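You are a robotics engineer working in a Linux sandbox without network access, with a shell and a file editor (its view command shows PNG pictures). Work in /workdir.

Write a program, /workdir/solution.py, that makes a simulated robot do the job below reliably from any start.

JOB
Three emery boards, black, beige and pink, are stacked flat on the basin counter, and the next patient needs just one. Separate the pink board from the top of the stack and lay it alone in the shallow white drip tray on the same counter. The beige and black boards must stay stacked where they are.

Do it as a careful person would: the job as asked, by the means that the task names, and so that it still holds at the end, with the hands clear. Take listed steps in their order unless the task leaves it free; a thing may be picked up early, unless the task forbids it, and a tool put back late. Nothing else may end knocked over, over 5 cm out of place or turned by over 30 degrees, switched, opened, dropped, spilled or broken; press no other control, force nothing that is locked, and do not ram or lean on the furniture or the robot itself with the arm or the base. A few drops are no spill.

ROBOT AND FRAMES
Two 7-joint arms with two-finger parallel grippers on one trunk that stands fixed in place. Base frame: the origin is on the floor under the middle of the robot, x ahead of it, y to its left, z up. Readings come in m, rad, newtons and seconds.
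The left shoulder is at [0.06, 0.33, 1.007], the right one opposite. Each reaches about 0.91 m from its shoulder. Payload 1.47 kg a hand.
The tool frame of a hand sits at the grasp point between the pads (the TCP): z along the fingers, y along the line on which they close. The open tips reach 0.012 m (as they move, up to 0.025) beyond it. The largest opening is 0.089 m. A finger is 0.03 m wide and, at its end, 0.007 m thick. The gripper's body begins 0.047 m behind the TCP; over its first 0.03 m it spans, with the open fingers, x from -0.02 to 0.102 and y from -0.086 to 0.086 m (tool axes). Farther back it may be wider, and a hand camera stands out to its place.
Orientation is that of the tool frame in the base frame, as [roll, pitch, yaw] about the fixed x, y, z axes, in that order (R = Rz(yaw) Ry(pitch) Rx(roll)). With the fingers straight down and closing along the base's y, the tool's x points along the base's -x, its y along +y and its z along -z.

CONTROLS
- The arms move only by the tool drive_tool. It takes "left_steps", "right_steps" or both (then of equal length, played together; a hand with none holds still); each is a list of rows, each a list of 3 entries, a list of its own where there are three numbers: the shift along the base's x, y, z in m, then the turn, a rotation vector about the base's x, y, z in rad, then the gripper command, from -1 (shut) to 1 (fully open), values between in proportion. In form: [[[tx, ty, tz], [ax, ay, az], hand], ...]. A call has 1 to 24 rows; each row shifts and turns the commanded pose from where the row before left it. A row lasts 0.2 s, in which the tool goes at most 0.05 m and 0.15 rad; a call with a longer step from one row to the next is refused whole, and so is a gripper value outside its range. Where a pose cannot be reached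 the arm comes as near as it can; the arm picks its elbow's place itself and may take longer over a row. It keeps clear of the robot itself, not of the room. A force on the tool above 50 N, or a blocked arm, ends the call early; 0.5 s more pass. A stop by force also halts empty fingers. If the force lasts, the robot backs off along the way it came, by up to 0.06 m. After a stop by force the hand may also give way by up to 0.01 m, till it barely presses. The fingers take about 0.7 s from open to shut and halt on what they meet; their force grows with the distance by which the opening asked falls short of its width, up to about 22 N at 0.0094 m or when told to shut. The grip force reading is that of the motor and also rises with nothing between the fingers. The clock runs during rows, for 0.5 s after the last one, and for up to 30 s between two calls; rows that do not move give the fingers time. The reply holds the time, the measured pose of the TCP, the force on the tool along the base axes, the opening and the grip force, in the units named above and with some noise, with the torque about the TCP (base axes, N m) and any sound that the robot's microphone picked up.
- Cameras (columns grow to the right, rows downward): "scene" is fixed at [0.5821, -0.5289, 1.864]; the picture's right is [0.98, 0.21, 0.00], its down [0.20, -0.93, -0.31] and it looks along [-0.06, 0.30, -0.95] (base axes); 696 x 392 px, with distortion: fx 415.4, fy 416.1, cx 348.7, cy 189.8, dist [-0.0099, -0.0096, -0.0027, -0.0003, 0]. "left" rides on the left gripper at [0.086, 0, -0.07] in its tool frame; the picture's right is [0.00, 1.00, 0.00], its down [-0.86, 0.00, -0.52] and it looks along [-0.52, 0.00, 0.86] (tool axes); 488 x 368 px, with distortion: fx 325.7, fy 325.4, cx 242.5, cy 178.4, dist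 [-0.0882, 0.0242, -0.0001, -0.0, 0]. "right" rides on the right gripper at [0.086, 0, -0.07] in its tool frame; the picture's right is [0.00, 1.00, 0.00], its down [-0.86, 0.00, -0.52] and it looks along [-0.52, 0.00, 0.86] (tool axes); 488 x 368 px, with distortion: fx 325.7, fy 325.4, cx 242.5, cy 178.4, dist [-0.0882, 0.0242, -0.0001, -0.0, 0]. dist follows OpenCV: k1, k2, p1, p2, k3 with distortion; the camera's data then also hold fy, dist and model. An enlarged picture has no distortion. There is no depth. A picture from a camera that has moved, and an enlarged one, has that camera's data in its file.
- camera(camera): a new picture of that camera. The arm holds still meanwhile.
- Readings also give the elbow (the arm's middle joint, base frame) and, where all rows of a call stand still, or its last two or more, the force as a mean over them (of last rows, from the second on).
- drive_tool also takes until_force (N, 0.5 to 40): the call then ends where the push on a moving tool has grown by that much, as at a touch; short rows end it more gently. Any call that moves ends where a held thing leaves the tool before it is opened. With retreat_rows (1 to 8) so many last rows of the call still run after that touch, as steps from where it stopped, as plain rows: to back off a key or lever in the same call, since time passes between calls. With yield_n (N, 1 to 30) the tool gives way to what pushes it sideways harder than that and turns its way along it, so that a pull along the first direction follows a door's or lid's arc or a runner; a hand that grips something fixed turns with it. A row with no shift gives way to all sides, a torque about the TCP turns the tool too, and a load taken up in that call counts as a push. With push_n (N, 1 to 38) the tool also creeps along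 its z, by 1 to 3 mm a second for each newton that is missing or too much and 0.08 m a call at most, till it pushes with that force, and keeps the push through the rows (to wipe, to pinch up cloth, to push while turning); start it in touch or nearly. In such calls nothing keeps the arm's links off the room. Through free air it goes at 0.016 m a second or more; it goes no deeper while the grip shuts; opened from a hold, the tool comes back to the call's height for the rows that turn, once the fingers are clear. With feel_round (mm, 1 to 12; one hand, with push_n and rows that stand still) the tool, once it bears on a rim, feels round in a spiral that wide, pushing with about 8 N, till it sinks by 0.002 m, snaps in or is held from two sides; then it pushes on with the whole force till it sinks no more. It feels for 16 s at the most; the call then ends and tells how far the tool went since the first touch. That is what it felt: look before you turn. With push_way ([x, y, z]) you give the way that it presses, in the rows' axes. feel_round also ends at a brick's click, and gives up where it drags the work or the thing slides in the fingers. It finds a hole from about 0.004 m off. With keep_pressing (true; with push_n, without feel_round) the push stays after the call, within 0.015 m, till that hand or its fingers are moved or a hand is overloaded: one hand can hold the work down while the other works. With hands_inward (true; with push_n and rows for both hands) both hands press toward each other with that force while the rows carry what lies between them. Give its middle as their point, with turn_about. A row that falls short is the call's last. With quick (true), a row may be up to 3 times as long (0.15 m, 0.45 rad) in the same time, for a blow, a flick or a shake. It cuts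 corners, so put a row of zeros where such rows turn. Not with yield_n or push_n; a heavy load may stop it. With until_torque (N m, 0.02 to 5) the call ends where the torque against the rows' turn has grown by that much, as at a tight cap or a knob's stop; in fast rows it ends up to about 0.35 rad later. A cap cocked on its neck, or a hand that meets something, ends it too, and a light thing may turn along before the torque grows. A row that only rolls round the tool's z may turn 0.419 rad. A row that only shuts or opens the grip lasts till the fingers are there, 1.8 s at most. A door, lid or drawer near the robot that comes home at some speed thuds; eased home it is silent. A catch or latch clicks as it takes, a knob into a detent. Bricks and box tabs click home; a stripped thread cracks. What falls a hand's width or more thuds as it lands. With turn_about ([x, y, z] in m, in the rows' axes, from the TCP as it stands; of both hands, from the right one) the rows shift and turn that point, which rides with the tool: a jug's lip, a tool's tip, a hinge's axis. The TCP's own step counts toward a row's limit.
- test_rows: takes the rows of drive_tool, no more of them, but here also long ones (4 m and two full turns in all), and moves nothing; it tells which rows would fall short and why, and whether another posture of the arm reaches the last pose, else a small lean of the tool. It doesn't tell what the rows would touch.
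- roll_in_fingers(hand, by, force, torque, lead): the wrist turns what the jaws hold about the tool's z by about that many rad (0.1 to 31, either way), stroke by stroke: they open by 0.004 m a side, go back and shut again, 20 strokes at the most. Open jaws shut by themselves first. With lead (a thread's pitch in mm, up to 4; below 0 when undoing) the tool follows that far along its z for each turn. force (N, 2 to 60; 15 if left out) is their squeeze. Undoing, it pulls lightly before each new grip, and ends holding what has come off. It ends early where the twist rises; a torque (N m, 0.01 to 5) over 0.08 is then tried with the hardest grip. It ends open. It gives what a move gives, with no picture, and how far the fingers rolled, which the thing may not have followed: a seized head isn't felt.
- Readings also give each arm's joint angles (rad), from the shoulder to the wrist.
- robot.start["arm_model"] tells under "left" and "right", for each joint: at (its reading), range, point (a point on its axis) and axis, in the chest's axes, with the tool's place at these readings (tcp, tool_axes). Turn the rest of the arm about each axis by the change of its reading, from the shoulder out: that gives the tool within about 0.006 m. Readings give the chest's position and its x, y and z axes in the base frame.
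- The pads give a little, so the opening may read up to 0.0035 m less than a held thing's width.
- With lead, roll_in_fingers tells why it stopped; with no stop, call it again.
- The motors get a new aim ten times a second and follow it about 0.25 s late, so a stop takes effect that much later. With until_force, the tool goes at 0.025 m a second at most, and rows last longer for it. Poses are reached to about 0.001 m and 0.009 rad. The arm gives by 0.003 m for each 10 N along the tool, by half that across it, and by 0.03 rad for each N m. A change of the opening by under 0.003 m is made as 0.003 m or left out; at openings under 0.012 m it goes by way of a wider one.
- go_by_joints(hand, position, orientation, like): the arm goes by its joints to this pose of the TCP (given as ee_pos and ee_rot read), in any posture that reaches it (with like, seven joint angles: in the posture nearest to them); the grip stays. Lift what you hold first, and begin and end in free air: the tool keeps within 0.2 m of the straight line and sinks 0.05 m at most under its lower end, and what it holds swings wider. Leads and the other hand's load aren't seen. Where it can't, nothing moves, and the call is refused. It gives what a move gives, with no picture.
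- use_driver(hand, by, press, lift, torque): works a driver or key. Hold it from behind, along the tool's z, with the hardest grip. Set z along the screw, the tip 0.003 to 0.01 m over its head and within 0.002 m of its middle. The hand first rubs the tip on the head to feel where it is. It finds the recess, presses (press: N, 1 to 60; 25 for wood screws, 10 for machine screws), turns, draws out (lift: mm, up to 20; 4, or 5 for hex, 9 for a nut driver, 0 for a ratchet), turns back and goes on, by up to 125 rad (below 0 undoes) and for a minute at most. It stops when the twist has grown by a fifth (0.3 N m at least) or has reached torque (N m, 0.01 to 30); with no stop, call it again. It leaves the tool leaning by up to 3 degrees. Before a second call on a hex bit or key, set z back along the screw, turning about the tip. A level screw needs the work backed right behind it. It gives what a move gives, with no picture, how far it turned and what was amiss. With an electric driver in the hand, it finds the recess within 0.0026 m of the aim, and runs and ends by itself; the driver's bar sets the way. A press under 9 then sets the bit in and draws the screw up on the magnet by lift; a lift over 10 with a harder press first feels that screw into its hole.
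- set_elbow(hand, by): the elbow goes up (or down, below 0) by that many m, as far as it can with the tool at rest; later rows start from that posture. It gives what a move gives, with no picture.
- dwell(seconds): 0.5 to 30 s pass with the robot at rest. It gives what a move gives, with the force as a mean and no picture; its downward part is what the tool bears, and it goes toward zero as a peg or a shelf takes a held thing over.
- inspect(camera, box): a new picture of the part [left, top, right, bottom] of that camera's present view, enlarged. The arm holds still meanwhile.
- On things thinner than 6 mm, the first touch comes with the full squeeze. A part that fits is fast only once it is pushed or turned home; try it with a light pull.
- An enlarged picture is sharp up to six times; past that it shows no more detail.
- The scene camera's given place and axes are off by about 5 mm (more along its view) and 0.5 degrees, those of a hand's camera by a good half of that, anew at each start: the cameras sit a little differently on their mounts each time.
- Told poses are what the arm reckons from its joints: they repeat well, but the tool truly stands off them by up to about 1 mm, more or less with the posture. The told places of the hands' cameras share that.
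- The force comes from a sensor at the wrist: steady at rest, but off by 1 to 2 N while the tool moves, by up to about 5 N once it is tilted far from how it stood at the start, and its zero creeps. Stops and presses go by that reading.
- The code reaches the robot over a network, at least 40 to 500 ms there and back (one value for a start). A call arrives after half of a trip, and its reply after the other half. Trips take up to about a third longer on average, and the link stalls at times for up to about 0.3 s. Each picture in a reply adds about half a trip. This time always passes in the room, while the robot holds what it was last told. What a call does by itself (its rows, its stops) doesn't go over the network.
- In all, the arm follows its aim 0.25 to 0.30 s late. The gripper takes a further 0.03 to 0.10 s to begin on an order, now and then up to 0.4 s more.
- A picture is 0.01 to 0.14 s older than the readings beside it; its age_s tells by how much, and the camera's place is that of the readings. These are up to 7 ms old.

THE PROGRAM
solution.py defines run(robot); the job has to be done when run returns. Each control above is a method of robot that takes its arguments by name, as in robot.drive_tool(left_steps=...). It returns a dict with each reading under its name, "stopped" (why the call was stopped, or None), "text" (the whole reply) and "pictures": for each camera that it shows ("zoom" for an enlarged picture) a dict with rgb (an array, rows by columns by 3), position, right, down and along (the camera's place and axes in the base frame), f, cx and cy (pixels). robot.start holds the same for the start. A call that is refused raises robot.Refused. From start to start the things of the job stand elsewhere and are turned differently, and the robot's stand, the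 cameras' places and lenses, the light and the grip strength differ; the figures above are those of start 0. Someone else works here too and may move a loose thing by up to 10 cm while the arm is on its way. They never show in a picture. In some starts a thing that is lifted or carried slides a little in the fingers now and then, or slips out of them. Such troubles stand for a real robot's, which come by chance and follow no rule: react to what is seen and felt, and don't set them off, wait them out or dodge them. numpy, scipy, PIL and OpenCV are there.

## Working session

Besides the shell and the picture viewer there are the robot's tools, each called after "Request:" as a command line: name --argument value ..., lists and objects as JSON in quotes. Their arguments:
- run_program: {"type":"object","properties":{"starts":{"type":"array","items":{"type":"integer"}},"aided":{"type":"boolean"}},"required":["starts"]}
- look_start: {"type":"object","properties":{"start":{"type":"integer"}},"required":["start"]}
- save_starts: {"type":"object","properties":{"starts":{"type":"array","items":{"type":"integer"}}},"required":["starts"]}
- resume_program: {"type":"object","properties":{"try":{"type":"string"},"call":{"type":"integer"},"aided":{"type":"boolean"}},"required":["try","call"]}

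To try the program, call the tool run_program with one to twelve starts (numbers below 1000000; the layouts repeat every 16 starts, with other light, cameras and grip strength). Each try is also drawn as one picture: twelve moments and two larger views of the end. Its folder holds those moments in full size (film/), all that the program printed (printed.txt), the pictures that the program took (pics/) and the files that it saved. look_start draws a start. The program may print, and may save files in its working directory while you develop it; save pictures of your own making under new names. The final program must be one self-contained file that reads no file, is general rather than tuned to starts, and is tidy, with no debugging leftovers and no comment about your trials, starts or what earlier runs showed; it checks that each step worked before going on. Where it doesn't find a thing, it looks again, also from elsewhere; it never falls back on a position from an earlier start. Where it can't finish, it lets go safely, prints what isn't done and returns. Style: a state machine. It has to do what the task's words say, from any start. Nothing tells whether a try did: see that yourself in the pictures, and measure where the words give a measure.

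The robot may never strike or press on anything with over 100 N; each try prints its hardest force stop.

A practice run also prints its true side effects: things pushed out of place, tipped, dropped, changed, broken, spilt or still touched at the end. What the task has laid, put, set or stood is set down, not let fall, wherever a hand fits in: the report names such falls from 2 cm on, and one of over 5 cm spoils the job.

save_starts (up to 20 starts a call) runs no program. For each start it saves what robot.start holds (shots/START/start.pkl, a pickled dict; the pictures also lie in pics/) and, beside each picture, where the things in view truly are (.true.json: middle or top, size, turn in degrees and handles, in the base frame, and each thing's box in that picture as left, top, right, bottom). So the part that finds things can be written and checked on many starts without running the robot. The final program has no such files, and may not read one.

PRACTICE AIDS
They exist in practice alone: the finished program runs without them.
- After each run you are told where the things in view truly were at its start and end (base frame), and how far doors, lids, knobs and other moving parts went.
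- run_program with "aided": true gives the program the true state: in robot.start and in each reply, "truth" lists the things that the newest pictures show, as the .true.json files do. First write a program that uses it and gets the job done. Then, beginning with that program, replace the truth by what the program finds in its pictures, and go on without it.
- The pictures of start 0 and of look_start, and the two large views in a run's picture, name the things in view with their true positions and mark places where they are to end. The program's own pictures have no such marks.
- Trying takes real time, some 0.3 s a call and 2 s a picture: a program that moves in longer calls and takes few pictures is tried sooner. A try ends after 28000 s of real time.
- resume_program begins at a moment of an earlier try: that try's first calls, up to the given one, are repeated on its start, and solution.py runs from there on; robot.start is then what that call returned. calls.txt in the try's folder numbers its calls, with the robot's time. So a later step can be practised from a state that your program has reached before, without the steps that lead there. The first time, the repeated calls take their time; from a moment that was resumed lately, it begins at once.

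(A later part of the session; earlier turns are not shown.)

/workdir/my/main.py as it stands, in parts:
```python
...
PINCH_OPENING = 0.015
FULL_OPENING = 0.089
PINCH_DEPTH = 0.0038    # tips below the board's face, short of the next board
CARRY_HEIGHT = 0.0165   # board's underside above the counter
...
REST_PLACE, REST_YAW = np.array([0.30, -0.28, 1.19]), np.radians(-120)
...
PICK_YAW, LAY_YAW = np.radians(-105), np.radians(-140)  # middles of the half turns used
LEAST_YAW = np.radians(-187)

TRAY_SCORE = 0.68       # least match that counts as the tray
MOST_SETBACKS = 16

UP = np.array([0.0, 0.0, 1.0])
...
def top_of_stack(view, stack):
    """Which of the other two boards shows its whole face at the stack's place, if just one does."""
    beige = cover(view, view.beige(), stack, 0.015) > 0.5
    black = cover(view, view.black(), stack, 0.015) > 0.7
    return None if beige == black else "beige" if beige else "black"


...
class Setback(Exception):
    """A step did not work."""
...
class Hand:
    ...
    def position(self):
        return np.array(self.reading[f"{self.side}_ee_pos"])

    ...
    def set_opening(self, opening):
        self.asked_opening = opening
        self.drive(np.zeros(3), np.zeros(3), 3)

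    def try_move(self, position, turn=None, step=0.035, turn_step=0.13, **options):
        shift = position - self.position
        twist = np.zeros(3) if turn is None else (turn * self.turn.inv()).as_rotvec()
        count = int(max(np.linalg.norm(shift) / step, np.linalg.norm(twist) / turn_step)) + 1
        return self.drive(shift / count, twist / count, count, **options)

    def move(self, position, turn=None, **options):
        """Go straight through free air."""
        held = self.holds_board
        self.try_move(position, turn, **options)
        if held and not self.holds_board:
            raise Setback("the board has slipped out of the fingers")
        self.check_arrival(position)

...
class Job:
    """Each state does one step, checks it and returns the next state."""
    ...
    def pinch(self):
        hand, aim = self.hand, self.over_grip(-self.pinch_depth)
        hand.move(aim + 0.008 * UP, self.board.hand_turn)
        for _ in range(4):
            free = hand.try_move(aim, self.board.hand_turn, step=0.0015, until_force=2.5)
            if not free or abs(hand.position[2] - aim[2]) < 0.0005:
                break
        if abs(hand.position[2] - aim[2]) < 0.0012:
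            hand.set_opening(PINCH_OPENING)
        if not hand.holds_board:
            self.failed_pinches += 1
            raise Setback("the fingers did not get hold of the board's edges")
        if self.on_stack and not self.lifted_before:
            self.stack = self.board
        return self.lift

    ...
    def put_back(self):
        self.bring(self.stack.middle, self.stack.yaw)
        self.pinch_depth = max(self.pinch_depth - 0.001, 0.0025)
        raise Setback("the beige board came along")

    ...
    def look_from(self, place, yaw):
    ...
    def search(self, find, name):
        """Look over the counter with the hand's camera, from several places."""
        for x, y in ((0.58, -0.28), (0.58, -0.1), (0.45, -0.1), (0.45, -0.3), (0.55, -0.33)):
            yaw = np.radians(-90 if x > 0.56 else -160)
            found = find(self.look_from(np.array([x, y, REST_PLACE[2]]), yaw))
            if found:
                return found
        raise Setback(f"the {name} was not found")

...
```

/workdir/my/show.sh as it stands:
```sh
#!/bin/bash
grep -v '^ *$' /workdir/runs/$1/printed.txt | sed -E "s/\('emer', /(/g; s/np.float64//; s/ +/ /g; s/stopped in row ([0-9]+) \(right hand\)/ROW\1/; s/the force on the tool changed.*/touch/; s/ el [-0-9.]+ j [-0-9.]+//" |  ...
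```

```bash
cd /workdir && my/show.sh 011_start16 170 | sed -n 18,52p; echo; my/show.sh 011_start18 170 | sed -n 18,32p; for s in 17 22; do echo == $s; my/show.sh 011_start$s 150 | grep -E 'survey (JOINTS|[0-9])|find_|^[a-z_]+:|REFUSED' | sed -E 's/ F \[.*\] o / /' | cut -c1-110; done
```

```text
11 feel_height 19.8 [0.5602, -0.1622, 0.9809] [180. 0. -90.] F [-0.2, -0.1, 0.0] o 0.012 0.1 
12 feel_height 23.6 [0.5603, -0.162, 0.9681] [180. 0. -90.] F [0.0, 0.1, 0.9] o 0.012 0.1 ROW14: touch
13 feel_height 25.4 [0.5599, -0.162, 0.9737] [180. 0. -90.] F [0.0, -0.1, -0.2] o 0.012 0.0 
14 feel_height 27.2 [0.5599, -0.1619, 0.9737] [180. 0. -90.] F [-0.1, -0.1, -0.3] o 0.0319 0.0 
15 feel_height PIC right [([0.56, -0.16, 0.941], -90.0, 0), ([0.56, -0.145, 0.937], -90.0, 0), ([0.56, -0.13, 0.932], -90.0, 0), ('drip', [0.626, -0.445, 0.934], 8.0, 0)]
 track_board F([ 0.5603 -0.1615 0.9408] y-90.4 p0.2)
16 pinch 29.3 [0.5603, -0.1622, 0.9698] [-180. 0. -90.5] F [0.0, 0.0, -0.1] o 0.0319 0.0 
17 pinch 31.6 [0.56, -0.161, 0.9628] [-180. 0. -90.5] F [0.0, 0.2, -0.1] o 0.0319 0.1 
18 pinch 32.9 [0.5602, -0.1608, 0.9616] [-180. 0. -90.5] F [0.1, -0.3, -0.3] o 0.0319 0.0 
19 pinch 34.7 [0.5604, -0.162, 0.9616] [-180. 0. -90.5] F [-0.1, 0.0, -0.2] o 0.0199 16.4 
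20 lift 37.0 [0.5609, -0.1609, 0.9716] [-180. 0. -90.5] F [-0.4, -0.1, -0.4] o 0.0199 16.6 
21 lift PIC right [([0.561, -0.16, 0.951], -90.0, 0), ([0.561, -0.145, 0.947], -90.0, 0), ([0.56, -0.13, 0.932], -90.0, 0), ('drip', [0.626, -0.445, 0.934], 8.0, 0)]
 track_board F([ 0.5609 -0.1609 0.9509] y-90.8 p0.2)
22 draw_off PIC scene [([0.561, -0.16, 0.951], -90.0, 0), ([0.561, -0.145, 0.947], -90.0, 0), ([0.56, -0.13, 0.932], -90.0, 0), ('drip', [0.626, -0.445, 0.934], 8.0, 0)]
 find_tray (F([ 0.6246 -0.4487 0.9379] y8.0 p0.0), (1.088855648466989))
23 draw_off 44.3 [0.5567, -0.4078, 0.9718] [-180. 0. -90.5] F [0.0, 0.2, -0.3] o 0.0199 16.6 
24 draw_off PIC right [([0.556, -0.407, 0.951], -90.0, 0), ([0.556, -0.392, 0.947], -90.0, 0), ('drip', [0.626, -0.445, 0.934], 8.0, 0), ([0.56, -0.13, 0.932], -90.0, 0)]
 track_board F([ 0.5562 -0.4085 0.9515] y-90.8 p-0.5)
25 draw_off PIC scene [([0.556, -0.407, 0.951], -90.0, 0), ([0.556, -0.392, 0.947], -90.0, 0), ('drip', [0.626, -0.445, 0.934], 8.0, 0), ([0.56, -0.13, 0.932], -90.0, 0)]
 cover 0.0
 cover 0.7287795332486826
26 put_back 51.0 [0.5603, -0.1602, 0.9714] [-180. 0. -90.5] F [-0.3, 0.0, 0.0] o 0.0199 16.9 
27 put_back PIC right [([0.56, -0.159, 0.951], -90.0, 0), ([0.56, -0.144, 0.947], -90.0, 0), ([0.56, -0.13, 0.932], -90.0, 0), ('drip', [0.626, -0.445, 0.934], 8.0, 0)]
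 track_board F([ 0.5603 -0.1608 0.9515] y-90.8 p0.4)
put_back: the beige board came along
28 recover 53.5 [0.5604, -0.1607, 0.9716] [-180. 0. -90.5] F [-0.1, 0.0, -0.1] o 0.0199 16.3 
29 recover 56.5 [0.561, -0.1605, 0.9618] [-180. 0. -90.5] F [0.1, 0.1, 0.5] o 0.0199 16.5 ROW10: touch
30 recover 58.4 [0.561, -0.1604, 0.9618] [-180. 0. -90.5] F [-0.1, 0.3, 0.2] o 0.0325 0.2 
31 recover 60.3 [0.5604, -0.1608, 0.9769] [-180. 0. -90.5] F [0.0, 0.1, -0.2] o 0.0325 0.0 
32 recover 62.6 [0.5615, -0.1606, 1.0801] [-180. 0. -90.6] F [-0.2, 0.3, -0.1] o 0.0325 0.0 
33 recover JOINTS 65.2 [0.2998, -0.2802, 1.1904] [ 179.9 -0.1 -120. ] F [-0.1, 0.3, 0.0] o 0.0325 0.0 el -0.1711 j [-0.86 -0.85 0.47 1.93 0.38 1.98 1.71] 
34 survey PIC scene [([0.561, -0.159, 0.941], -90.0, 0), ([0.561, -0.144, 0.937], -90.0, 0), ([0.56, -0.13, 0.932], -90.0, 0), ('drip', [0.626, -0.445, 0.934], 8.0, 0)]
 find_board F([ 0.5608 -0.1617 0.9371] y-90.1 p-0.3)
 find_tray (F([ 0.6248 -0.4477 0.9379] y8.0 p0.0), (1.0502372539540554))
 room_in_tray -0.2996851204112303

11 feel_height 21.8 [0.6106, -0.1634, 0.9837] [179.7 -0.2 -90.3] F [-0.2, -0.2, 0.2] o 0.012 0.0 
12 feel_height 26.2 [0.6107, -0.163, 0.9669] [179.7 -0.1 -90.3] F [0.4, 0.1, 1.1] o 0.012 0.1 ROW17: touch
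13 feel_height 27.9 [0.6105, -0.1634, 0.9728] [179.7 -0.2 -90.3] F [0.1, -0.1, -0.2] o 0.012 0.0 
14 feel_height 29.8 [0.6105, -0.1633, 0.9726] [179.7 -0.2 -90.3] F [-0.1, -0.1, 0.0] o 0.0319 0.0 
15 feel_height PIC right [([0.61, -0.16, 0.941], -90.0, 0), ([0.61, -0.145, 0.937], -90.0, 0), ([0.61, -0.13, 0.932], -90.0, 0), ('drip', [0.723, -0.429, 0.934], -1.0, 0)
 track_board F([ 0.6106 -0.1634 0.9432] y-90.1 p0.1)
16 pinch 31.8 [0.6104, -0.1635, 0.968] [180. 0.3 -89.8] F [0.3, -0.2, -0.4] o 0.0319 0.1 
17 pinch 33.8 [0.6108, -0.1635, 0.961] [-180. 0.3 -90.3] F [-0.1, 0.0, 0.1] o 0.0319 0.1 
18 pinch 36.2 [0.6108, -0.1634, 0.9619] [-179.9 0.3 -90.4] F [0.2, 0.1, 0.8] o 0.0199 16.6 
19 lift 38.2 [0.6105, -0.1638, 0.9702] [-179.9 -0.4 -89.9] F [0.1, -0.1, -0.5] o 0.0199 15.6 
20 lift PIC right [([0.611, -0.16, 0.95], -90.0, 1), ([0.611, -0.145, 0.937], -91.0, 0), ([0.61, -0.13, 0.932], -90.0, 0), ('drip', [0.723, -0.429, 0.934], -1.0, 0)]
 track_board F([ 0.6113 -0.1637 0.9524] y-90.0 p0.0)
21 draw_off PIC scene [([0.611, -0.16, 0.95], -90.0, 1), ([0.611, -0.145, 0.937], -91.0, 0), ([0.61, -0.13, 0.932], -90.0, 0), ('drip', [0.723, -0.429, 0.934], -1.0, 0)]
 find_tray (F([ 0.715 -0.4326 0.9367] y178.0 p0.0), (0.9002509255014428))
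22 draw_off 45.0 [0.6109, -0.3912, 0.9699] [-179.7 0.1 -89.8] F [0.1, 0.3, 0.1] o 0.0199 16.3 
== 17
3 survey JOINTS 4.9 [0.5799, -0.2805, 1.1904] [179.8 0. -90. ] 0.0888 0.0 el -0.245 j [-2.33 -0.55 1.84 0.96 0
 find_board F([ 0.6584 -0.1149 0.9435] y-90.4 p-1.3)
5 survey JOINTS 7.3 [0.553, -0.1134, 1.1901] [179.9 0. -90.1] 0.0888 0.2 el -0.2101 j [-2.17 -0.57 2.01 0.83 0
 find_board F([ 0.6598 -0.1085 0.9367] y-90.7 p-1.7)
7 survey 10.4 [0.4501, -0.1, 1.1907] [-179.8 -0.1 -159.6] 0.0888 0.1 
 find_board F([ 0.6634 -0.1083 0.9323] y-90.9 p-1.0)
9 survey JOINTS 13.2 [0.4503, -0.2997, 1.1904] [ 179.8 -0.2 -160.2] 0.0888 0.1 el -0.1601 j [-1.61 -0.73 0.96 
 find_board F([ 0.6882 -0.0947 0.9047] y-89.8 p0.3)
11 survey 14.9 [0.5495, -0.3294, 1.1893] [-179.8 -0.1 -159.7] 0.0888 0.0 
 find_board F([ 0.6583 -0.112 0.9401] y-90.1 p-0.2)
survey: the pink board was not found
17 survey JOINTS 23.3 [0.5802, -0.279, 1.19] [180. 0. -90.3] 0.0888 0.1 el -0.2451 j [-2.32 -0.55 1.84 0.97 0.
 find_board F([ 0.6587 -0.1144 0.943 ] y-90.4 p-0.8)
 find_board F([ 0.6592 -0.1131 0.9444] y-90.4 p-2.1)
 find_board F([ 0.6594 -0.11 0.939 ] y-90.2 p-0.3)
choose_grip: the tray is not in view
29 survey JOINTS 37.0 [0.5801, -0.2791, 1.1907] [-179.9 0. -89.9] 0.0888 0.0 el -0.245 j [-2.32 -0.54 1.85 0.9
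 find_board F([ 0.6607 -0.1086 0.9349] y-90.0 p0.1)
31 survey 38.2 [0.5801, -0.2807, 1.1889] [-179.9 0. -90. ] 0.0888 0.0 
 find_tray (F([ 0.7287 -0.2146 0.9338] y178.0 p0.0), (0.4361763289575752))
33 survey JOINTS 42.2 [0.5533, -0.1105, 1.1902] [-179.8 -0.1 -90. ] 0.0888 0.1 el -0.209 j [-2.17 -0.58 2. 0.8
 find_tray (F([0.6727 0.2774 0.9338] y86.0 p0.0), (0.41705356971851953))
35 survey 47.7 [0.4506, -0.1012, 1.1904] [ 179.8 0.4 -160.1] 0.0888 0.0 
 find_tray (F([ 0.7507 -0.3866 0.9338] y178.0 p0.0), (0.46726957575356787))
37 survey JOINTS 52.0 [0.45, -0.3, 1.19] [ 179.8 -0.2 -160.1] 0.0888 0.1 el -0.1568 j [-1.62 -0.74 0.95 1.56 0
 find_tray (F([ 0.7487 -0.3866 0.9338] y178.0 p0.0), (0.7880630150781167))
 find_board F([ 0.6594 -0.1109 0.9409] y-90.3 p-0.9)
 find_board F([ 0.6593 -0.1101 0.9399] y-90.1 p-0.6)
 find_tray (F([ 0.7967 -0.4046 0.9384] y178.0 p0.0), (0.29838858434510274))
71 survey 104.9 [0.2999, -0.2805, 1.1899] [-179.9 0. -120.1] 0.0888 0.0 
72 survey JOINTS 107.5 [0.58, -0.2808, 1.1898] [179.9 -0.2 -90. ] 0.0888 0.0 el -0.2439 j [-2.32 -0.55 1.83 0.
 find_board None
74 survey JOINTS 109.2 [0.5524, -0.1113, 1.1899] [179.9 -0.2 -90. ] 0.0888 0.1 el -0.2089 j [-2.17 -0.58 2. 0.
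 find_board None
76 survey 112.4 [0.4511, -0.1007, 1.1904] [-179.9 0.2 -159.7] 0.0888 0.1 
 find_board None
78 survey JOINTS 114.5 [0.4496, -0.3003, 1.1902] [-179.9 0.1 -159.8] 0.0888 0.0 el -0.157 j [-1.61 -0.74 0.95 
 find_board None
80 survey 116.2 [0.5498, -0.3299, 1.1903] [ 179.7 -0.3 -160.1] 0.0888 0.0 
 find_board F([ 0.7427 -0.3886 0.9384] y-182.4 p-0.7)
82 survey 119.2 [0.5798, -0.2803, 1.19] [-179.9 0.1 -89.9] 0.0888 0.1 
 find_tray (F([ 0.7287 -0.2146 0.9384] y178.0 p0.0), (0.4365920029079783))
84 survey JOINTS 123.3 [0.5527, -0.1119, 1.1901] [-179.8 0. -90. ] 0.0888 0.0 el -0.209 j [-2.15 -0.57 2. 0.84
 find_tray (F([0.6847 0.0534 0.9384] y90.0 p0.0), (0.30656105950229784))
86 survey 128.8 [0.4498, -0.0996, 1.1905] [ 179.7 0.1 -160. ] 0.0888 0.0 
 find_tray (F([ 0.6907 -0.1246 0.9384] y90.0 p0.0), (0.47859935943064147))
88 survey JOINTS 133.4 [0.4501, -0.3003, 1.1904] [-179.9 0.1 -160.3] 0.0888 0.0 el -0.1571 j [-1.61 -0.74 0.95
 find_tray (F([ 0.7327 -0.3866 0.9384] y178.0 p0.0), (0.7579002461867228))
== 22
3 survey JOINTS 4.7 [0.5803, -0.28, 1.1901] [-179.9 -0.2 -89.9] 0.0888 0.0 el -0.2449 j [-2.32 -0.54 1.85 0.98
 find_board F([ 0.5609 -0.1109 0.941 ] y-89.9 p-0.6)
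5 survey JOINTS 6.9 [0.5535, -0.1134, 1.1897] [-179.9 -0.2 -90. ] 0.0888 0.1 el -0.209 j [-2.16 -0.58 2. 0.84 
 find_board F([ 0.561 -0.1065 0.9331] y-89.8 p1.1)
7 survey 10.5 [0.4505, -0.0994, 1.1899] [-179.9 0.2 -159.9] 0.0888 0.0 
 find_board F([ 0.5633 -0.1095 0.9354] y-90.6 p-1.5)
9 survey JOINTS 13.1 [0.4501, -0.2998, 1.1898] [ 179.9 0. -159.9] 0.0888 0.1 el -0.1521 j [-1.65 -0.77 0.94 1.
 find_board F([ 0.5604 -0.1101 0.9379] y-89.8 p0.1)
11 survey 14.5 [0.5493, -0.3302, 1.1907] [ 179.8 -0.2 -159.8] 0.0888 0.1 
 find_board F([ 0.5616 -0.1115 0.9398] y-89.8 p-0.1)
survey: the pink board was not found
17 survey JOINTS 22.1 [0.5804, -0.2793, 1.1898] [180. -0.2 -90.1] 0.0888 0.1 el -0.244 j [-2.32 -0.55 1.84 0.9
 find_board F([ 0.5614 -0.1175 0.9499] y-89.8 p-2.0)
 find_board F([ 0.5602 -0.1084 0.9413] y-89.8 p-1.0)
 find_board F([ 0.5601 -0.1074 0.9404] y-89.8 p-0.3)
choose_grip: the tray is not in view
29 survey JOINTS 34.8 [0.5799, -0.2788, 1.19] [179.8 0. -90. ] 0.0888 0.0 el -0.2449 j [-2.33 -0.55 1.85 0.96 
 find_board F([ 0.5607 -0.107 0.9356] y-90.1 p0.6)
31 survey 35.8 [0.5801, -0.2805, 1.1898] [179.8 0. -90. ] 0.0888 0.0 
 find_tray (F([0.3607 0.193 0.9352] y90.0 p0.0), (0.3914080316005488))
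33 survey JOINTS 40.5 [0.5536, -0.1131, 1.19] [179.9 0. -90. ] 0.0888 0.1 el -0.21 j [-2.17 -0.58 2. 0.82 0.57
 find_tray (F([ 0.4267 -0.107 0.9352] y90.0 p0.0), (0.4270723421762046))
35 survey 45.7 [0.449, -0.1015, 1.1906] [-179.8 0.1 -159.9] 0.0888 0.2 
 find_tray (F([0.7567 0.257 0.9352] y56.0 p0.0), (0.4351412738279583))
37 survey JOINTS 50.7 [0.4501, -0.2994, 1.1903] [-179.9 -0.2 -160.2] 0.0888 0.1 el -0.153 j [-1.64 -0.76 0.95 
 find_tray (F([ 0.6527 -0.371 0.9352] y168.0 p0.0), (0.8241637591536757))
 find_board F([ 0.5605 -0.1081 0.9396] y-89.9 p-0.6)
 find_board F([ 0.5605 -0.1079 0.9401] y-89.9 p-0.7)
 find_tray (F([ 0.6367 -0.385 0.9379] y168.0 p0.0), (0.24430366856671146))
71 survey 99.8 [0.2999, -0.2797, 1.1899] [ 179.9 -0.1 -120. ] 0.0888 0.1 
72 survey JOINTS 102.3 [0.5808, -0.2792, 1.1903] [179.6 -0.1 -90. ] 0.0888 0.0 el -0.246 j [-2.34 -0.56 1.85 0
 find_board None
74 survey JOINTS 103.7 [0.5529, -0.1108, 1.1903] [-179.8 -0.2 -90. ] 0.0888 0.0 el -0.209 j [-2.17 -0.58 2. 0.
 find_board None
76 survey 106.7 [0.4496, -0.1006, 1.191] [ 179.7 0.2 -159.9] 0.0888 0.1 
 find_board None
78 survey JOINTS 108.4 [0.4501, -0.3005, 1.1903] [ 179.9 -0.3 -160.2] 0.0888 0.1 el -0.1519 j [-1.66 -0.77 0.9
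 find_board F([ 0.6476 -0.3693 0.9373] y-187.1 p-0.3)
80 survey JOINTS 110.6 [0.5803, -0.2801, 1.1902] [-179.8 0. -90.1] 0.0888 0.2 el -0.2451 j [-2.32 -0.54 1.85 0
 find_tray (F([ 0.6156 -0.1293 0.9379] y90.0 p0.0), (0.391780832133254))
82 survey JOINTS 115.2 [0.5534, -0.1139, 1.1901] [-179.8 0. -90.2] 0.0888 0.1 el -0.2099 j [-2.16 -0.57 2. 0.8
 find_tray (F([ 0.4276 -0.1093 0.9379] y90.0 p0.0), (0.4385297079774293))
84 survey 121.2 [0.4507, -0.0984, 1.1903] [-180. 0. -159.6] 0.0888 0.1 
 find_tray (F([ 0.6056 -0.1233 0.9379] y90.0 p0.0), (0.42572031903396185))
86 survey JOINTS 126.2 [0.4506, -0.2998, 1.1896] [ 180. 0. -160.1] 0.0888 0.2 el -0.1508 j [-1.65 -0.77 0.94 1
 find_tray (F([ 0.6516 -0.3713 0.9379] y168.0 p0.0), (0.6939689612960016))
```

```bash
cd /workdir/my && python3 - <<'EOF'
s=open('main.py').read()
s=s.replace("PINCH_DEPTH = 0.0038 ","PINCH_DEPTH = 0.0035 ")
old=s[s.index("        for _ in range(4):\n            free = hand.try_move"):s.index("        if not hand.holds_board:\n            self.failed_pinches")]
s=s.replace(old,'''        for _ in range(6):
            free = hand.try_move(aim, self.board.hand_turn, step=0.0015, until_force=2.5)
            too_deep = aim[2] - hand.position[2]
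            if not free or abs(too_deep) < 0.00055:
                break
        if -0.001 < too_deep < 0.0008:
            hand.set_opening(PINCH_OPENING)
''')
s=s.replace("stack, 0.015) > 0.7","stack, 0.015) > 0.5")
s=s.replace("max(self.pinch_depth - 0.001, 0.0025)","PINCH_DEPTH - 0.0007")
old=s[s.index("        for x, y in ((0.58, -0.28)"):s.index("            if found:")]
s=s.replace(old,'''        for x, y, degrees in LOOKOUTS:
            found = find(self.look_from(np.array([x, y, REST_PLACE[2]]), np.radians(degrees)))
''')
s=s.replace('''LEAST_YAW = np.radians(-187)
''','''LEAST_YAW = np.radians(-187)

# Where the hand's camera searches from: x, y and the hand's yaw in degrees.
LOOKOUTS = ((0.55, -0.33, -160), (0.45, -0.3, -160), (0.58, -0.28, -90), (0.55, -0.1, -90), (0.45, -0.1, -160))
''')
open('main.py','w').write(s)
EOF
cat main.py dev_tail.py > ../solution.py
```

```text
(no output)
```

Request:
run_program --starts '[19,20,21,23,24,25,26,27]' --aided true

```text
start 19: the program ran to its end; ended at 45 s after 30 calls; force stops 0; side effects: none; picture: runs/012_start19/film.png
truly, at the start (base frame, m): emery board middle [0.61, -0.11, 0.941], turned -90.0 degrees; drip mat top [0.676, -0.37, 0.934], turned -5.0 degrees; drip tray middle [0.676, -0.37, 0.934], turned -5.0 degrees; pot autoclave start button middle [0.665, 0.417, 0.97], slid to -0.0 (shut 0.0, open 0.003); emery board middle [0.61, -0.095, 0.937], turned -90.0 degrees; emery board middle [0.61, -0.08, 0.932], turned -90.0 degrees
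truly, at the end (base frame, m): emery board middle [0.657, -0.367, 0.936], turned -155.0 degrees; drip mat top [0.676, -0.37, 0.934], turned -5.0 degrees; pot autoclave start button middle [0.665, 0.417, 0.97], slid to -0.0 (shut 0.0, open 0.003); emery board middle [0.61, -0.095, 0.937], turned -90.0 degrees
truly, parts that move: pot autoclave start button slides from 0 (shut) to 3 (open) mm: -0 at the start, -0 to -0 on the way, -0 at the end; cold tap turns from 0 (shut) to 120 (open) degrees: 0 at the start, 0 to 0 on the way, 0 at the end; hot tap turns from 0 (shut) to 120 (open) degrees: 0 at the start, 0 to 0 on the way, 0 at the end; air pump power switch turns from -10 (shut) to 10 (open) degrees: -10 at the start, -10 to -10 on the way, -10 at the end
382] y-155.3 p0.6)
      find_tray (F([ 0.6766 -0.3693  0.9381] y176.0 p0.0), np.float64(0.7848645550385049))
      room_in_tray 0.021563479849367736
      cover 0.8896249686527038
      cover 0.006564392168499376
Done: the pink board lies alone in the drip tray, the other two are still stacked.
.

start 20: the program ran to its end; ended at 53 s after 34 calls; force stops 0; side effects: none; picture: runs/012_start20/film.png
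truly, at the start (base frame, m): emery board middle [0.61, -0.16, 0.941], turned -90.0 degrees; drip mat top [0.697, -0.455, 0.934], turned 4.0 degrees; emery board middle [0.61, -0.13, 0.932], turned -90.0 degrees; emery board middle [0.61, -0.145, 0.937], turned -90.0 degrees; drip tray middle [0.697, -0.455, 0.934], turned 4.0 degrees
truly, at the end (base frame, m): emery board middle [0.696, -0.455, 0.936], turned -176.0 degrees; drip mat top [0.697, -0.455, 0.934], turned 4.0 degrees; emery board middle [0.61, -0.145, 0.937], turned -90.0 degrees; emery board middle [0.61, -0.13, 0.932], turned -90.0 degrees; air pump middle [0.75, 0.2, 0.966], turned -98.0 degrees
truly, parts that move: cold tap turns from 0 (shut) to 120 (open) degrees: 0 at the start, 0 to 0 on the way, 0 at the end; hot tap turns from 0 (shut) to 120 (open) degrees: 0 at the start, 0 to 0 on the way, 0 at the end; towel dispenser cover turns from 0 (shut) to 92 (open) degrees: -0 at the start, -0 to -0 on the way, -0 at the end
.9385] y-175.8 p0.0)
      find_tray (F([ 0.6953 -0.4544  0.9381] y4.0 p0.0), np.float64(1.0018914595309096))
      room_in_tray 0.03396285993568836
      cover 0.8917807528197264
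      cover 0.0029888989867632412
Done: the pink board lies alone in the drip tray, the other two are still stacked.
.

start 21: the program ran to its end; ended at 60 s after 34 calls; force stops 0; side effects: none; picture: runs/012_start21/film.png
truly, at the start (base frame, m): emery board middle [0.66, -0.11, 0.941], turned -90.0 degrees; drip mat top [0.731, -0.379, 0.934], turned -3.0 degrees; emery board middle [0.66, -0.08, 0.932], turned -90.0 degrees; emery board middle [0.66, -0.095, 0.937], turned -90.0 degrees; drip tray middle [0.731, -0.379, 0.934], turned -3.0 degrees
truly, at the end (base frame, m): emery board middle [0.731, -0.381, 0.936], turned 178.0 degrees; drip mat top [0.731, -0.379, 0.934], turned -3.0 degrees
truly, parts that move: cold tap turns from 0 (shut) to 120 (open) degrees: 0 at the start, 0 to 0 on the way, 0 at the end; hot tap turns from 0 (shut) to 120 (open) degrees: 0 at the start, 0 to 0 on the way, 0 at the end; air pump power switch turns from -10 (shut) to 10 (open) degrees: -10 at the start, -10 to -10 on the way, -10 at the end; towel dispenser cover turns from 0 (shut) to 92 (open) degrees: -0 at the start, -0 to -0 on the way, -0 at the end
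373] y-182.1 p0.7)
      find_tray (F([ 0.7292 -0.3803  0.938 ] y178.0 p0.0), np.float64(1.0005930985900662))
      room_in_tray 0.03185628432558557
      cover 0.7653880661883087
      cover 0.0005682734778813944
Done: the pink board lies alone in the drip tray, the other two are still stacked.
.

start 23: the program ran to its end; ended at 61 s after 34 calls; force stops 0; side effects: none; picture: runs/012_start23/film.png
truly, at the start (base frame, m): emery board middle [0.66, -0.16, 0.941], turned -90.0 degrees; drip mat top [0.75, -0.424, 0.934], turned 169.0 degrees; emery board middle [0.66, -0.13, 0.932], turned -90.0 degrees; emery board middle [0.66, -0.145, 0.937], turned -90.0 degrees; drip tray middle [0.75, -0.424, 0.934], turned 169.0 degrees
truly, at the end (base frame, m): emery board middle [0.746, -0.423, 0.936], turned 173.0 degrees; drip mat top [0.75, -0.424, 0.934], turned 169.0 degrees; pot autoclave start button middle [0.715, 0.367, 0.97], slid to -0.0 (shut 0.0, open 0.003)
truly, parts that move: pot autoclave start button slides from 0 (shut) to 3 (open) mm: -0 at the start, -0 to -0 on the way, -0 at the end; air pump power switch turns from -10 (shut) to 10 (open) degrees: -10 at the start, -10 to -10 on the way, -10 at the end
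79] y-187.2 p-0.2)
      find_tray (F([ 0.7484 -0.423   0.9374] y170.0 p0.0), np.float64(1.0025100860867038))
      room_in_tray 0.031293440921349405
      cover 0.8574221857378952
      cover 0.006398300923869078
Done: the pink board lies alone in the drip tray, the other two are still stacked.
.

start 24: the program ran to its end; ended at 50 s after 34 calls; force stops 0; side effects: none; picture: runs/012_start24/film.png
truly, at the start (base frame, m): emery board middle [0.56, -0.16, 0.941], turned -90.0 degrees; drip mat top [0.646, -0.441, 0.934], turned -16.0 degrees; emery board middle [0.56, -0.13, 0.932], turned -90.0 degrees; emery board middle [0.56, -0.145, 0.937], turned -90.0 degrees; drip tray middle [0.646, -0.441, 0.934], turned -16.0 degrees; air pump power switch middle [0.703, 0.159, 0.992], turned to -10.0 degrees (shut -10.0, open 10.0); air pump middle [0.7, 0.2, 0.966], turned -98.0 degrees
truly, at the end (base frame, m): emery board middle [0.639, -0.449, 0.936], turned 173.0 degrees; drip mat top [0.646, -0.441, 0.934], turned -16.0 degrees; emery board middle [0.56, -0.145, 0.937], turned -90.0 degrees; air pump power switch middle [0.703, 0.159, 0.992], turned to -10.0 degrees (shut -10.0, open 10.0); emery board middle [0.56, -0.13, 0.932], turned -90.0 degrees; air pump middle [0.7, 0.2, 0.966], turned -98.0 degrees; pot autoclave latch middle [0.757, 0.298, 1.272], turned to 0.0 degrees (shut 0.0, open 90.0)
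truly, parts that move: air pump power switch turns from -10 (shut) to 10 (open) degrees: -10 at the start, -10 to -10 on the way, -10 at the end; pot autoclave latch turns from 0 (shut) to 90 (open) degrees: 0 at the start, 0 to 0 on the way, 0 at the end; cold tap turns from 0 (shut) to 120 (open) degrees: 0 at the start, 0 to 0 on the way, 0 at the end; hot tap turns from 0 (shut) to 120 (open) degrees: 0 at the start, 0 to 0 on the way, 0 at the end; towel dispenser cover turns from 0 (shut) to 92 (open) degrees: -0 at the start, -0 to -0 on the way, -0 at the end
9377] y-187.8 p1.6)
      find_tray (F([ 0.6385 -0.4464  0.9379] y164.0 p0.0), np.float64(0.9745346596928223))
      room_in_tray 0.03046386247942835
      cover 0.8166121755928265
      cover 0.002170605640149278
Done: the pink board lies alone in the drip tray, the other two are still stacked.
.

start 25: the program ran to its end; ended at 54 s after 34 calls; force stops 0; side effects: none; picture: runs/012_start25/film.png
truly, at the start (base frame, m): emery board middle [0.56, -0.11, 0.941], turned -90.0 degrees; drip mat top [0.653, -0.383, 0.934], turned -6.0 degrees; drip tray middle [0.653, -0.383, 0.934], turned -6.0 degrees; pot autoclave start button middle [0.615, 0.417, 0.97], slid to -0.0 (shut 0.0, open 0.003); emery board middle [0.56, -0.095, 0.937], turned -90.0 degrees; pot autoclave middle [0.746, 0.505, 1.083], turned -86.0 degrees
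truly, at the end (base frame, m): emery board middle [0.652, -0.384, 0.936], turned 174.0 degrees; drip mat top [0.653, -0.383, 0.934], turned -6.0 degrees; pot autoclave start button middle [0.615, 0.417, 0.97], slid to -0.0 (shut 0.0, open 0.003); emery board middle [0.56, -0.095, 0.937], turned -90.0 degrees; emery board middle [0.56, -0.08, 0.932], turned -90.0 degrees; drip tray middle [0.653, -0.383, 0.934], turned -6.0 degrees; pot autoclave middle [0.746, 0.505, 1.083], turned -86.0 degrees
truly, parts that move: pot autoclave start button slides from 0 (shut) to 3 (open) mm: -0 at the start, -0 to -0 on the way, -0 at the end; cold tap turns from 0 (shut) to 120 (open) degrees: 0 at the start, 0 to 0 on the way, 0 at the end; towel dispenser cover turns from 0 (shut) to 92 (open) degrees: -0 at the start, -0 to -0 on the way, -0 at the end
376] y-184.4 p1.9)
      find_tray (F([ 0.6523 -0.3837  0.938 ] y174.0 p0.0), np.float64(1.0098972035302396))
      room_in_tray 0.03359208807664908
      cover 0.8384814461602084
      cover 5.144106413864975e-06
Done: the pink board lies alone in the drip tray, the other two are still stacked.
.

start 26: the program ran to its end; ended at 61 s after 34 calls; force stops 0; side effects: none; picture: runs/012_start26/film.png
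truly, at the start (base frame, m): emery board middle [0.61, -0.16, 0.941], turned -90.0 degrees; drip mat top [0.666, -0.418, 0.934], turned 2.0 degrees; emery board middle [0.61, -0.13, 0.932], turned -90.0 degrees; emery board middle [0.61, -0.145, 0.937], turned -90.0 degrees; drip tray middle [0.666, -0.418, 0.934], turned 2.0 degrees; air pump power switch middle [0.753, 0.159, 0.992], turned to -10.0 degrees (shut -10.0, open 10.0)
truly, at the end (base frame, m): emery board middle [0.672, -0.42, 0.936], turned -178.0 degrees; drip mat top [0.666, -0.418, 0.934], turned 2.0 degrees; emery board middle [0.61, -0.145, 0.937], turned -90.0 degrees; emery board middle [0.61, -0.13, 0.932], turned -90.0 degrees
truly, parts that move: air pump power switch turns from -10 (shut) to 10 (open) degrees: -10 at the start, -10 to -10 on the way, -10 at the end; cold tap turns from 0 (shut) to 120 (open) degrees: 0 at the start, 0 to 0 on the way, 0 at the end; towel dispenser cover turns from 0 (shut) to 92 (open) degrees: -0 at the start, -0 to -0 on the way, -0 at the end
   0.9378] y-177.9 p0.0)
      find_tray (F([ 0.6672 -0.422   0.9381] y2.0 p0.0), np.float64(0.866573408837318))
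      room_in_tray 0.0260618566416287
      cover 0.8807728902024695
      cover 0.01927291253774262
Done: the pink board lies alone in the drip tray, the other two are still stacked.
.

start 27: the program ran to its end; ended at 60 s after 35 calls; force stops 0; side effects: none; picture: runs/012_start27/film.png
truly, at the start (base frame, m): emery board middle [0.61, -0.16, 0.941], turned -90.0 degrees; drip mat top [0.697, -0.445, 0.934], turned 2.0 degrees; drip tray middle [0.697, -0.445, 0.934], turned 2.0 degrees; emery board middle [0.61, -0.13, 0.932], turned -90.0 degrees; emery board middle [0.61, -0.145, 0.937], turned -90.0 degrees; air pump power switch middle [0.753, 0.159, 0.992], turned to -10.0 degrees (shut -10.0, open 10.0)
truly, at the end (base frame, m): emery board middle [0.697, -0.445, 0.936], turned -178.0 degrees; drip mat top [0.697, -0.445, 0.934], turned 2.0 degrees; pot autoclave start button middle [0.665, 0.367, 0.97], slid to -0.0 (shut 0.0, open 0.003); emery board middle [0.61, -0.145, 0.937], turned -90.0 degrees; emery board middle [0.61, -0.13, 0.932], turned -90.0 degrees
truly, parts that move: air pump power switch turns from -10 (shut) to 10 (open) degrees: -10 at the start, -10 to -10 on the way, -10 at the end; pot autoclave start button slides from 0 (shut) to 3 (open) mm: -0 at the start, -0 to -0 on the way, -0 at the end
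0.9377] y-177.6 p1.3)
      find_tray (F([ 0.6937 -0.4447  0.9385] y2.0 p0.0), np.float64(0.928524084301906))
      room_in_tray 0.031954243569432814
      cover 0.9293193898719693
      cover 0.011310003153501657
Done: the pink board lies alone in the drip tray, the other two are still stacked.
.
```

```bash
cd /workdir/my && cat > slips.py <<'EOF'
import glob,re,sys,numpy as np
for f in sorted(glob.glob('/workdir/runs/*/printed.txt')):
    L=open(f).read().split('\n')
    for i,l in enumerate(L):
        if 'held thing left' in l and re.match(r'\d',l):
            pics=[(j,x) for j,x in enumerate(L) if ' PIC ' in x and 'emer' in x]
            b=[x for j,x in pics if j<i];a=[x for j,x in pics if j>i]
            g=lambda x:re.search(r"'emer', (\[.*?\], [-\d.]+, \w+)",x).group(1)
            print(f.split('/')[-2],' '.join(l.split()[1:9])[:75],re.search(r'row \d+',l).group(0),'| before',g(b[-1]) if b else None,'| after',g(a[0]) if a else None)
EOF
python3 slips.py; grep -H -E '^[a-z_]+:' ../runs/012*/printed.txt
```

```text
008_start6 draw_off 32.0 [0.559, -0.1467, 0.9716] [-179.7 0. -89.7] row 4 | before [0.559, -0.11, 0.949], -90.0, 0 | after [0.561, -0.126, 0.941], -91.0, 0
010_start8 draw_off 33.1 [0.5677, -0.3302, 0.9732] [-179.7 0.3 -90.5] row 15 | before [0.565, -0.16, 0.949], -90.0, 0 | after [0.571, -0.31, 0.94], -91.0, 1
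010_start8 draw_off 75.5 [0.5696, -0.3464, 0.9734] [-179.7 0.2 -91.8] row 4 | before [0.572, -0.309, 0.948], -91.0, 1 | after [0.575, -0.325, 0.94], -94.0, 5
010_start8 draw_off 118.4 [0.5692, -0.4065, 0.9738] [179.8 0.1 -94.5] row 7 | before [0.576, -0.325, 0.948], -95.0, 2 | after [0.576, -0.368, 0.939], -93.0, 2
010_start8 lay 169.9 [0.6449, -0.444, 0.9648] [-180. 0.2 173.2] row 10 | before [0.645, -0.444, 0.948], 173.0, 0 | after [0.645, -0.452, 0.936], 173.0, 0
010_start9 carry 43.5 [0.5978, -0.3615, 0.972] [ 179.9 -0.2 row 7 | before [0.575, -0.345, 0.947], -90.0, 0 | after [0.596, -0.355, 0.939], -107.0, 2
012_start19 carry 36.3 [0.6619, -0.3623, 0.9733] [-179.8 -0.1 -165.4] row 17 | before [0.607, -0.333, 0.949], -90.0, 0 | after [0.657, -0.367, 0.936], -155.0, 0
../runs/012_start19/printed.txt:carry: the board has slipped out of the fingers
```

```bash
cd /workdir/my && cat > inj2.py <<'EOF'
_draw=Job.draw_off
def draw_off(self):
    Job.draw_off=_draw
    x=[o for o in self.robot.start['truth'] if o['name']=='emery board'][0]['centre']
    d={(0.56,-0.16):(0.013,-0.03),(0.66,-0.11):(-0.013,-0.03),(0.61,-0.16):(0.022,-0.05),(0.61,-0.11):(0.013,-0.10),(0.56,-0.11):(0.008,-0.02),(0.66,-0.16):(0.0,-0.062)}[round(x[0],2),round(x[1],2)]
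    self.hand.move(self.hand.position+[*d,0],step=0.01)
    self.hand.set_opening(0.032)
    raise Setback('INJECTED %s'%(d,))
Job.draw_off=draw_off
EOF
cat main.py dev_tail.py inj2.py > ../solution.py
```

```text
(no output)
```

Request:
run_program --starts '[0,1,2,3,22,7]' --aided true

```text
start 0: the program ran to its end; ended at 283 s after 179 calls; force stops 0; side effects: none; picture: runs/013_start0/film.png
truly, at the start (base frame, m): emery board middle [0.56, -0.16, 0.941], turned -90.0 degrees; drip mat top [0.626, -0.445, 0.934], turned 8.0 degrees; drip tray middle [0.626, -0.445, 0.934], turned 8.0 degrees; emery board middle [0.56, -0.13, 0.932], turned -90.0 degrees; emery board middle [0.56, -0.145, 0.937], turned -90.0 degrees
truly, at the end (base frame, m): emery board middle [0.583, -0.191, 0.94], turned -90.0 degrees; drip mat top [0.626, -0.445, 0.934], turned 8.0 degrees; emery board middle [0.56, -0.145, 0.937], turned -90.0 degrees; pot autoclave start button middle [0.615, 0.367, 0.97], slid to -0.0 (shut 0.0, open 0.003); emery board middle [0.56, -0.13, 0.932], turned -90.0 degrees; air pump power switch middle [0.703, 0.159, 0.992], turned to -10.0 degrees (shut -10.0, open 10.0); drip tray middle [0.626, -0.445, 0.934], turned 8.0 degrees
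truly, parts that move: pot autoclave start button slides from 0 (shut) to 3 (open) mm: -0 at the start, -0 to -0 on the way, -0 at the end; air pump power switch turns from -10 (shut) to 10 (open) degrees: -10 at the start, -10 to -10 on the way, -10 at the end; cold tap turns from 0 (shut) to 120 (open) degrees: 0 at the start, 0 to 0 on the way, 0 at the end; hot tap turns from 0 (shut) to 120 (open) degrees: 0 at the start, 0 to 0 on the way, 0 at the end; towel dispenser cover turns from 0 (shut) to 92 (open) degrees: -0 at the start, -0 to -0 on the way, -0 at the end
] [179.9  -0.1 -88.2] F [-0.1, -0.4, 0.0] o 0.0888 0.1 el -0.2 j 1.34 
179 give_up JOINTS 282.9 [0.2991, -0.28, 1.1894] [ 180.     0.1 -120. ] F [0.0, -0.7, -0.2] o 0.0888 0.0 el -0.1701 j [-0.86 -0.86  0.46  1.94  0.38  1.98  1.7 ] 
Not done: the pink board was not seen to lie in the drip tray.
.

start 1: the program ran to its end; ended at 342 s after 219 calls; force stops 0; side effects: none; picture: runs/013_start1/film.png
truly, at the start (base frame, m): emery board middle [0.66, -0.11, 0.941], turned -90.0 degrees; drip mat top [0.752, -0.387, 0.934], turned -1.0 degrees; drip tray middle [0.752, -0.387, 0.934], turned -1.0 degrees; emery board middle [0.66, -0.095, 0.937], turned -90.0 degrees; emery board middle [0.66, -0.08, 0.932], turned -90.0 degrees
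truly, at the end (base frame, m): emery board middle [0.753, -0.39, 0.936], turned -177.0 degrees; drip mat top [0.752, -0.387, 0.934], turned -1.0 degrees
truly, parts that move: cold tap turns from 0 (shut) to 120 (open) degrees: 0 at the start, 0 to 0 on the way, 0 at the end; hot tap turns from 0 (shut) to 120 (open) degrees: 0 at the start, 0 to 0 on the way, 0 at the end; air pump power switch turns from -10 (shut) to 10 (open) degrees: -10 at the start, -10 to -10 on the way, -10 at the end; towel dispenser cover turns from 0 (shut) to 92 (open) degrees: -0 at the start, -0 to -0 on the way, -0 at the end
9376] y-176.5 p0.4)
      find_tray (F([ 0.7533 -0.3865  0.9382] y178.0 p0.0), np.float64(1.0983915747129187))
      room_in_tray 0.03129719956040876
      cover 0.7951427945653154
      cover 0.001356088125271789
Done: the pink board lies alone in the drip tray, the other two are still stacked.
.

start 2: the program ran to its end; ended at 507 s after 347 calls; force stops 0; side effects: none; picture: runs/013_start2/film.png
truly, at the start (base frame, m): emery board middle [0.61, -0.16, 0.941], turned -90.0 degrees; drip mat top [0.723, -0.429, 0.934], turned -1.0 degrees; emery board middle [0.61, -0.13, 0.932], turned -90.0 degrees; emery board middle [0.61, -0.145, 0.937], turned -90.0 degrees; air pump power switch middle [0.753, 0.159, 0.992], turned to -10.0 degrees (shut -10.0, open 10.0); air pump middle [0.75, 0.2, 0.966], turned -98.0 degrees
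truly, at the end (base frame, m): emery board middle [0.639, -0.209, 0.932], turned -90.0 degrees; drip mat top [0.723, -0.429, 0.934], turned -1.0 degrees; pot autoclave start button middle [0.665, 0.367, 0.97], slid to -0.0 (shut 0.0, open 0.003); emery board middle [0.605, -0.139, 0.937], turned -83.0 degrees; emery board middle [0.611, -0.124, 0.932], turned -92.0 degrees; air pump power switch middle [0.753, 0.159, 0.992], turned to -10.0 degrees (shut -10.0, open 10.0); air pump middle [0.75, 0.2, 0.966], turned -98.0 degrees
truly, parts that move: air pump power switch turns from -10 (shut) to 10 (open) degrees: -10 at the start, -10 to -10 on the way, -10 at the end; pot autoclave start button slides from 0 (shut) to 3 (open) mm: -0 at the start, -0 to -0 on the way, -0 at the end; cold tap turns from 0 (shut) to 120 (open) degrees: 0 at the start, 0 to 0 on the way, 0 at the end; hot tap turns from 0 (shut) to 120 (open) degrees: 0 at the start, 0 to 0 on the way, 0 at the end
179.9  -0.1 -90.4] F [-0.2, 0.4, -0.1] o 0.0323 0.1 el -0.1981 j 1.431 
347 give_up JOINTS 506.7 [0.2997, -0.2798, 1.1898] [-179.8   -0.1 -119.9] F [-0.4, 0.2, 0.1] o 0.0323 0.1 el -0.17 j [-0.86 -0.86  0.47  1.94  0.38  1.98  1.71] 
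Not done: the pink board was not seen to lie in the drip tray.
.

start 3: the program ran to its end; ended at 92 s after 61 calls; force stops 0; side effects: none; picture: runs/013_start3/film.png
truly, at the start (base frame, m): emery board middle [0.61, -0.11, 0.941], turned -90.0 degrees; drip mat top [0.676, -0.37, 0.934], turned -5.0 degrees; emery board middle [0.61, -0.08, 0.932], turned -90.0 degrees; emery board middle [0.61, -0.095, 0.937], turned -90.0 degrees; drip tray middle [0.676, -0.37, 0.934], turned -5.0 degrees
truly, at the end (base frame, m): emery board middle [0.678, -0.368, 0.936], turned 176.0 degrees; drip mat top [0.676, -0.37, 0.934], turned -5.0 degrees; emery board middle [0.61, -0.095, 0.937], turned -90.0 degrees; air pump middle [0.75, 0.25, 0.966], turned -98.0 degrees
382] y-183.5 p0.5)
      find_tray (F([ 0.6753 -0.3708  0.9382] y176.0 p0.0), np.float64(1.0054389276570446))
      room_in_tray 0.030073484600986935
      cover 0.9156918228610074
      cover 0.003916355931849909
Done: the pink board lies alone in the drip tray, the other two are still stacked.
.

start 22: the program ran to its end; ended at 529 s after 355 calls; force stops 0; side effects: none; picture: runs/013_start22/film.png
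truly, at the start (base frame, m): emery board middle [0.56, -0.11, 0.941], turned -90.0 degrees; drip mat top [0.654, -0.372, 0.934], turned -11.0 degrees; emery board middle [0.56, -0.08, 0.932], turned -90.0 degrees; emery board middle [0.56, -0.095, 0.937], turned -90.0 degrees; air pump power switch middle [0.703, 0.209, 0.992], turned to -10.0 degrees (shut -10.0, open 10.0); drip tray middle [0.654, -0.372, 0.934], turned -11.0 degrees; air pump middle [0.7, 0.25, 0.966], turned -98.0 degrees
truly, at the end (base frame, m): emery board middle [0.583, -0.129, 0.932], turned -90.0 degrees; drip mat top [0.654, -0.372, 0.934], turned -11.0 degrees; pot autoclave start button middle [0.615, 0.417, 0.97], slid to -0.0 (shut 0.0, open 0.003); emery board middle [0.557, -0.094, 0.937], turned -96.0 degrees; air pump power switch middle [0.703, 0.209, 0.992], turned to -10.0 degrees (shut -10.0, open 10.0); emery board middle [0.56, -0.08, 0.932], turned -90.0 degrees; pot autoclave latch middle [0.757, 0.348, 1.272], turned to 0.0 degrees (shut 0.0, open 90.0); air pump middle [0.7, 0.25, 0.966], turned -98.0 degrees; drip tray middle [0.654, -0.372, 0.934], turned -11.0 degrees
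truly, parts that move: air pump power switch turns from -10 (shut) to 10 (open) degrees: -10 at the start, -10 to -10 on the way, -10 at the end; pot autoclave start button slides from 0 (shut) to 3 (open) mm: -0 at the start, -0 to -0 on the way, -0 at the end; pot autoclave latch turns from 0 (shut) to 90 (open) degrees: 0 at the start, 0 to 0 on the way, 0 at the end; cold tap turns from 0 (shut) to 120 (open) degrees: 0 at the start, 0 to 0 on the way, 0 at the end; hot tap turns from 0 (shut) to 120 (open) degrees: 0 at the start, 0 to 0 on the way, 0 at the end
179.9    2.7  -89.6] F [0.6, 0.0, 0.1] o 0.032 0.1 el -0.1821 j 1.454 
355 give_up JOINTS 529.2 [0.2999, -0.2805, 1.1902] [-179.7    0.3 -120.1] F [0.2, -0.3, -0.3] o 0.032 0.1 el -0.171 j [-0.86 -0.86  0.46  1.94  0.38  1.97  1.71] 
Not done: the pink board was not seen to lie in the drip tray.
.

start 7: the program ran to its end; ended at 96 s after 62 calls; force stops 0; side effects: none; picture: runs/013_start7/film.png
truly, at the start (base frame, m): emery board middle [0.66, -0.16, 0.941], turned -90.0 degrees; drip mat top [0.75, -0.424, 0.934], turned 169.0 degrees; emery board middle [0.66, -0.13, 0.932], turned -90.0 degrees; emery board middle [0.66, -0.145, 0.937], turned -90.0 degrees; drip tray middle [0.75, -0.424, 0.934], turned 169.0 degrees
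truly, at the end (base frame, m): emery board middle [0.752, -0.425, 0.936], turned 173.0 degrees; drip mat top [0.75, -0.424, 0.934], turned 169.0 degrees; pot autoclave start button middle [0.715, 0.367, 0.97], slid to -0.0 (shut 0.0, open 0.003)
truly, parts that move: pot autoclave start button slides from 0 (shut) to 3 (open) mm: -0 at the start, -0 to -0 on the way, -0 at the end; air pump power switch turns from -10 (shut) to 10 (open) degrees: -10 at the start, -10 to -10 on the way, -10 at the end
.9383] y-186.6 p0.0)
      find_tray (F([ 0.7499 -0.4224  0.9381] y170.0 p0.0), np.float64(0.982040352235352))
      room_in_tray 0.02927019308345703
      cover 0.8970425035826215
      cover 0.012503651107525904
Done: the pink board lies alone in the drip tray, the other two are still stacked.
.
```

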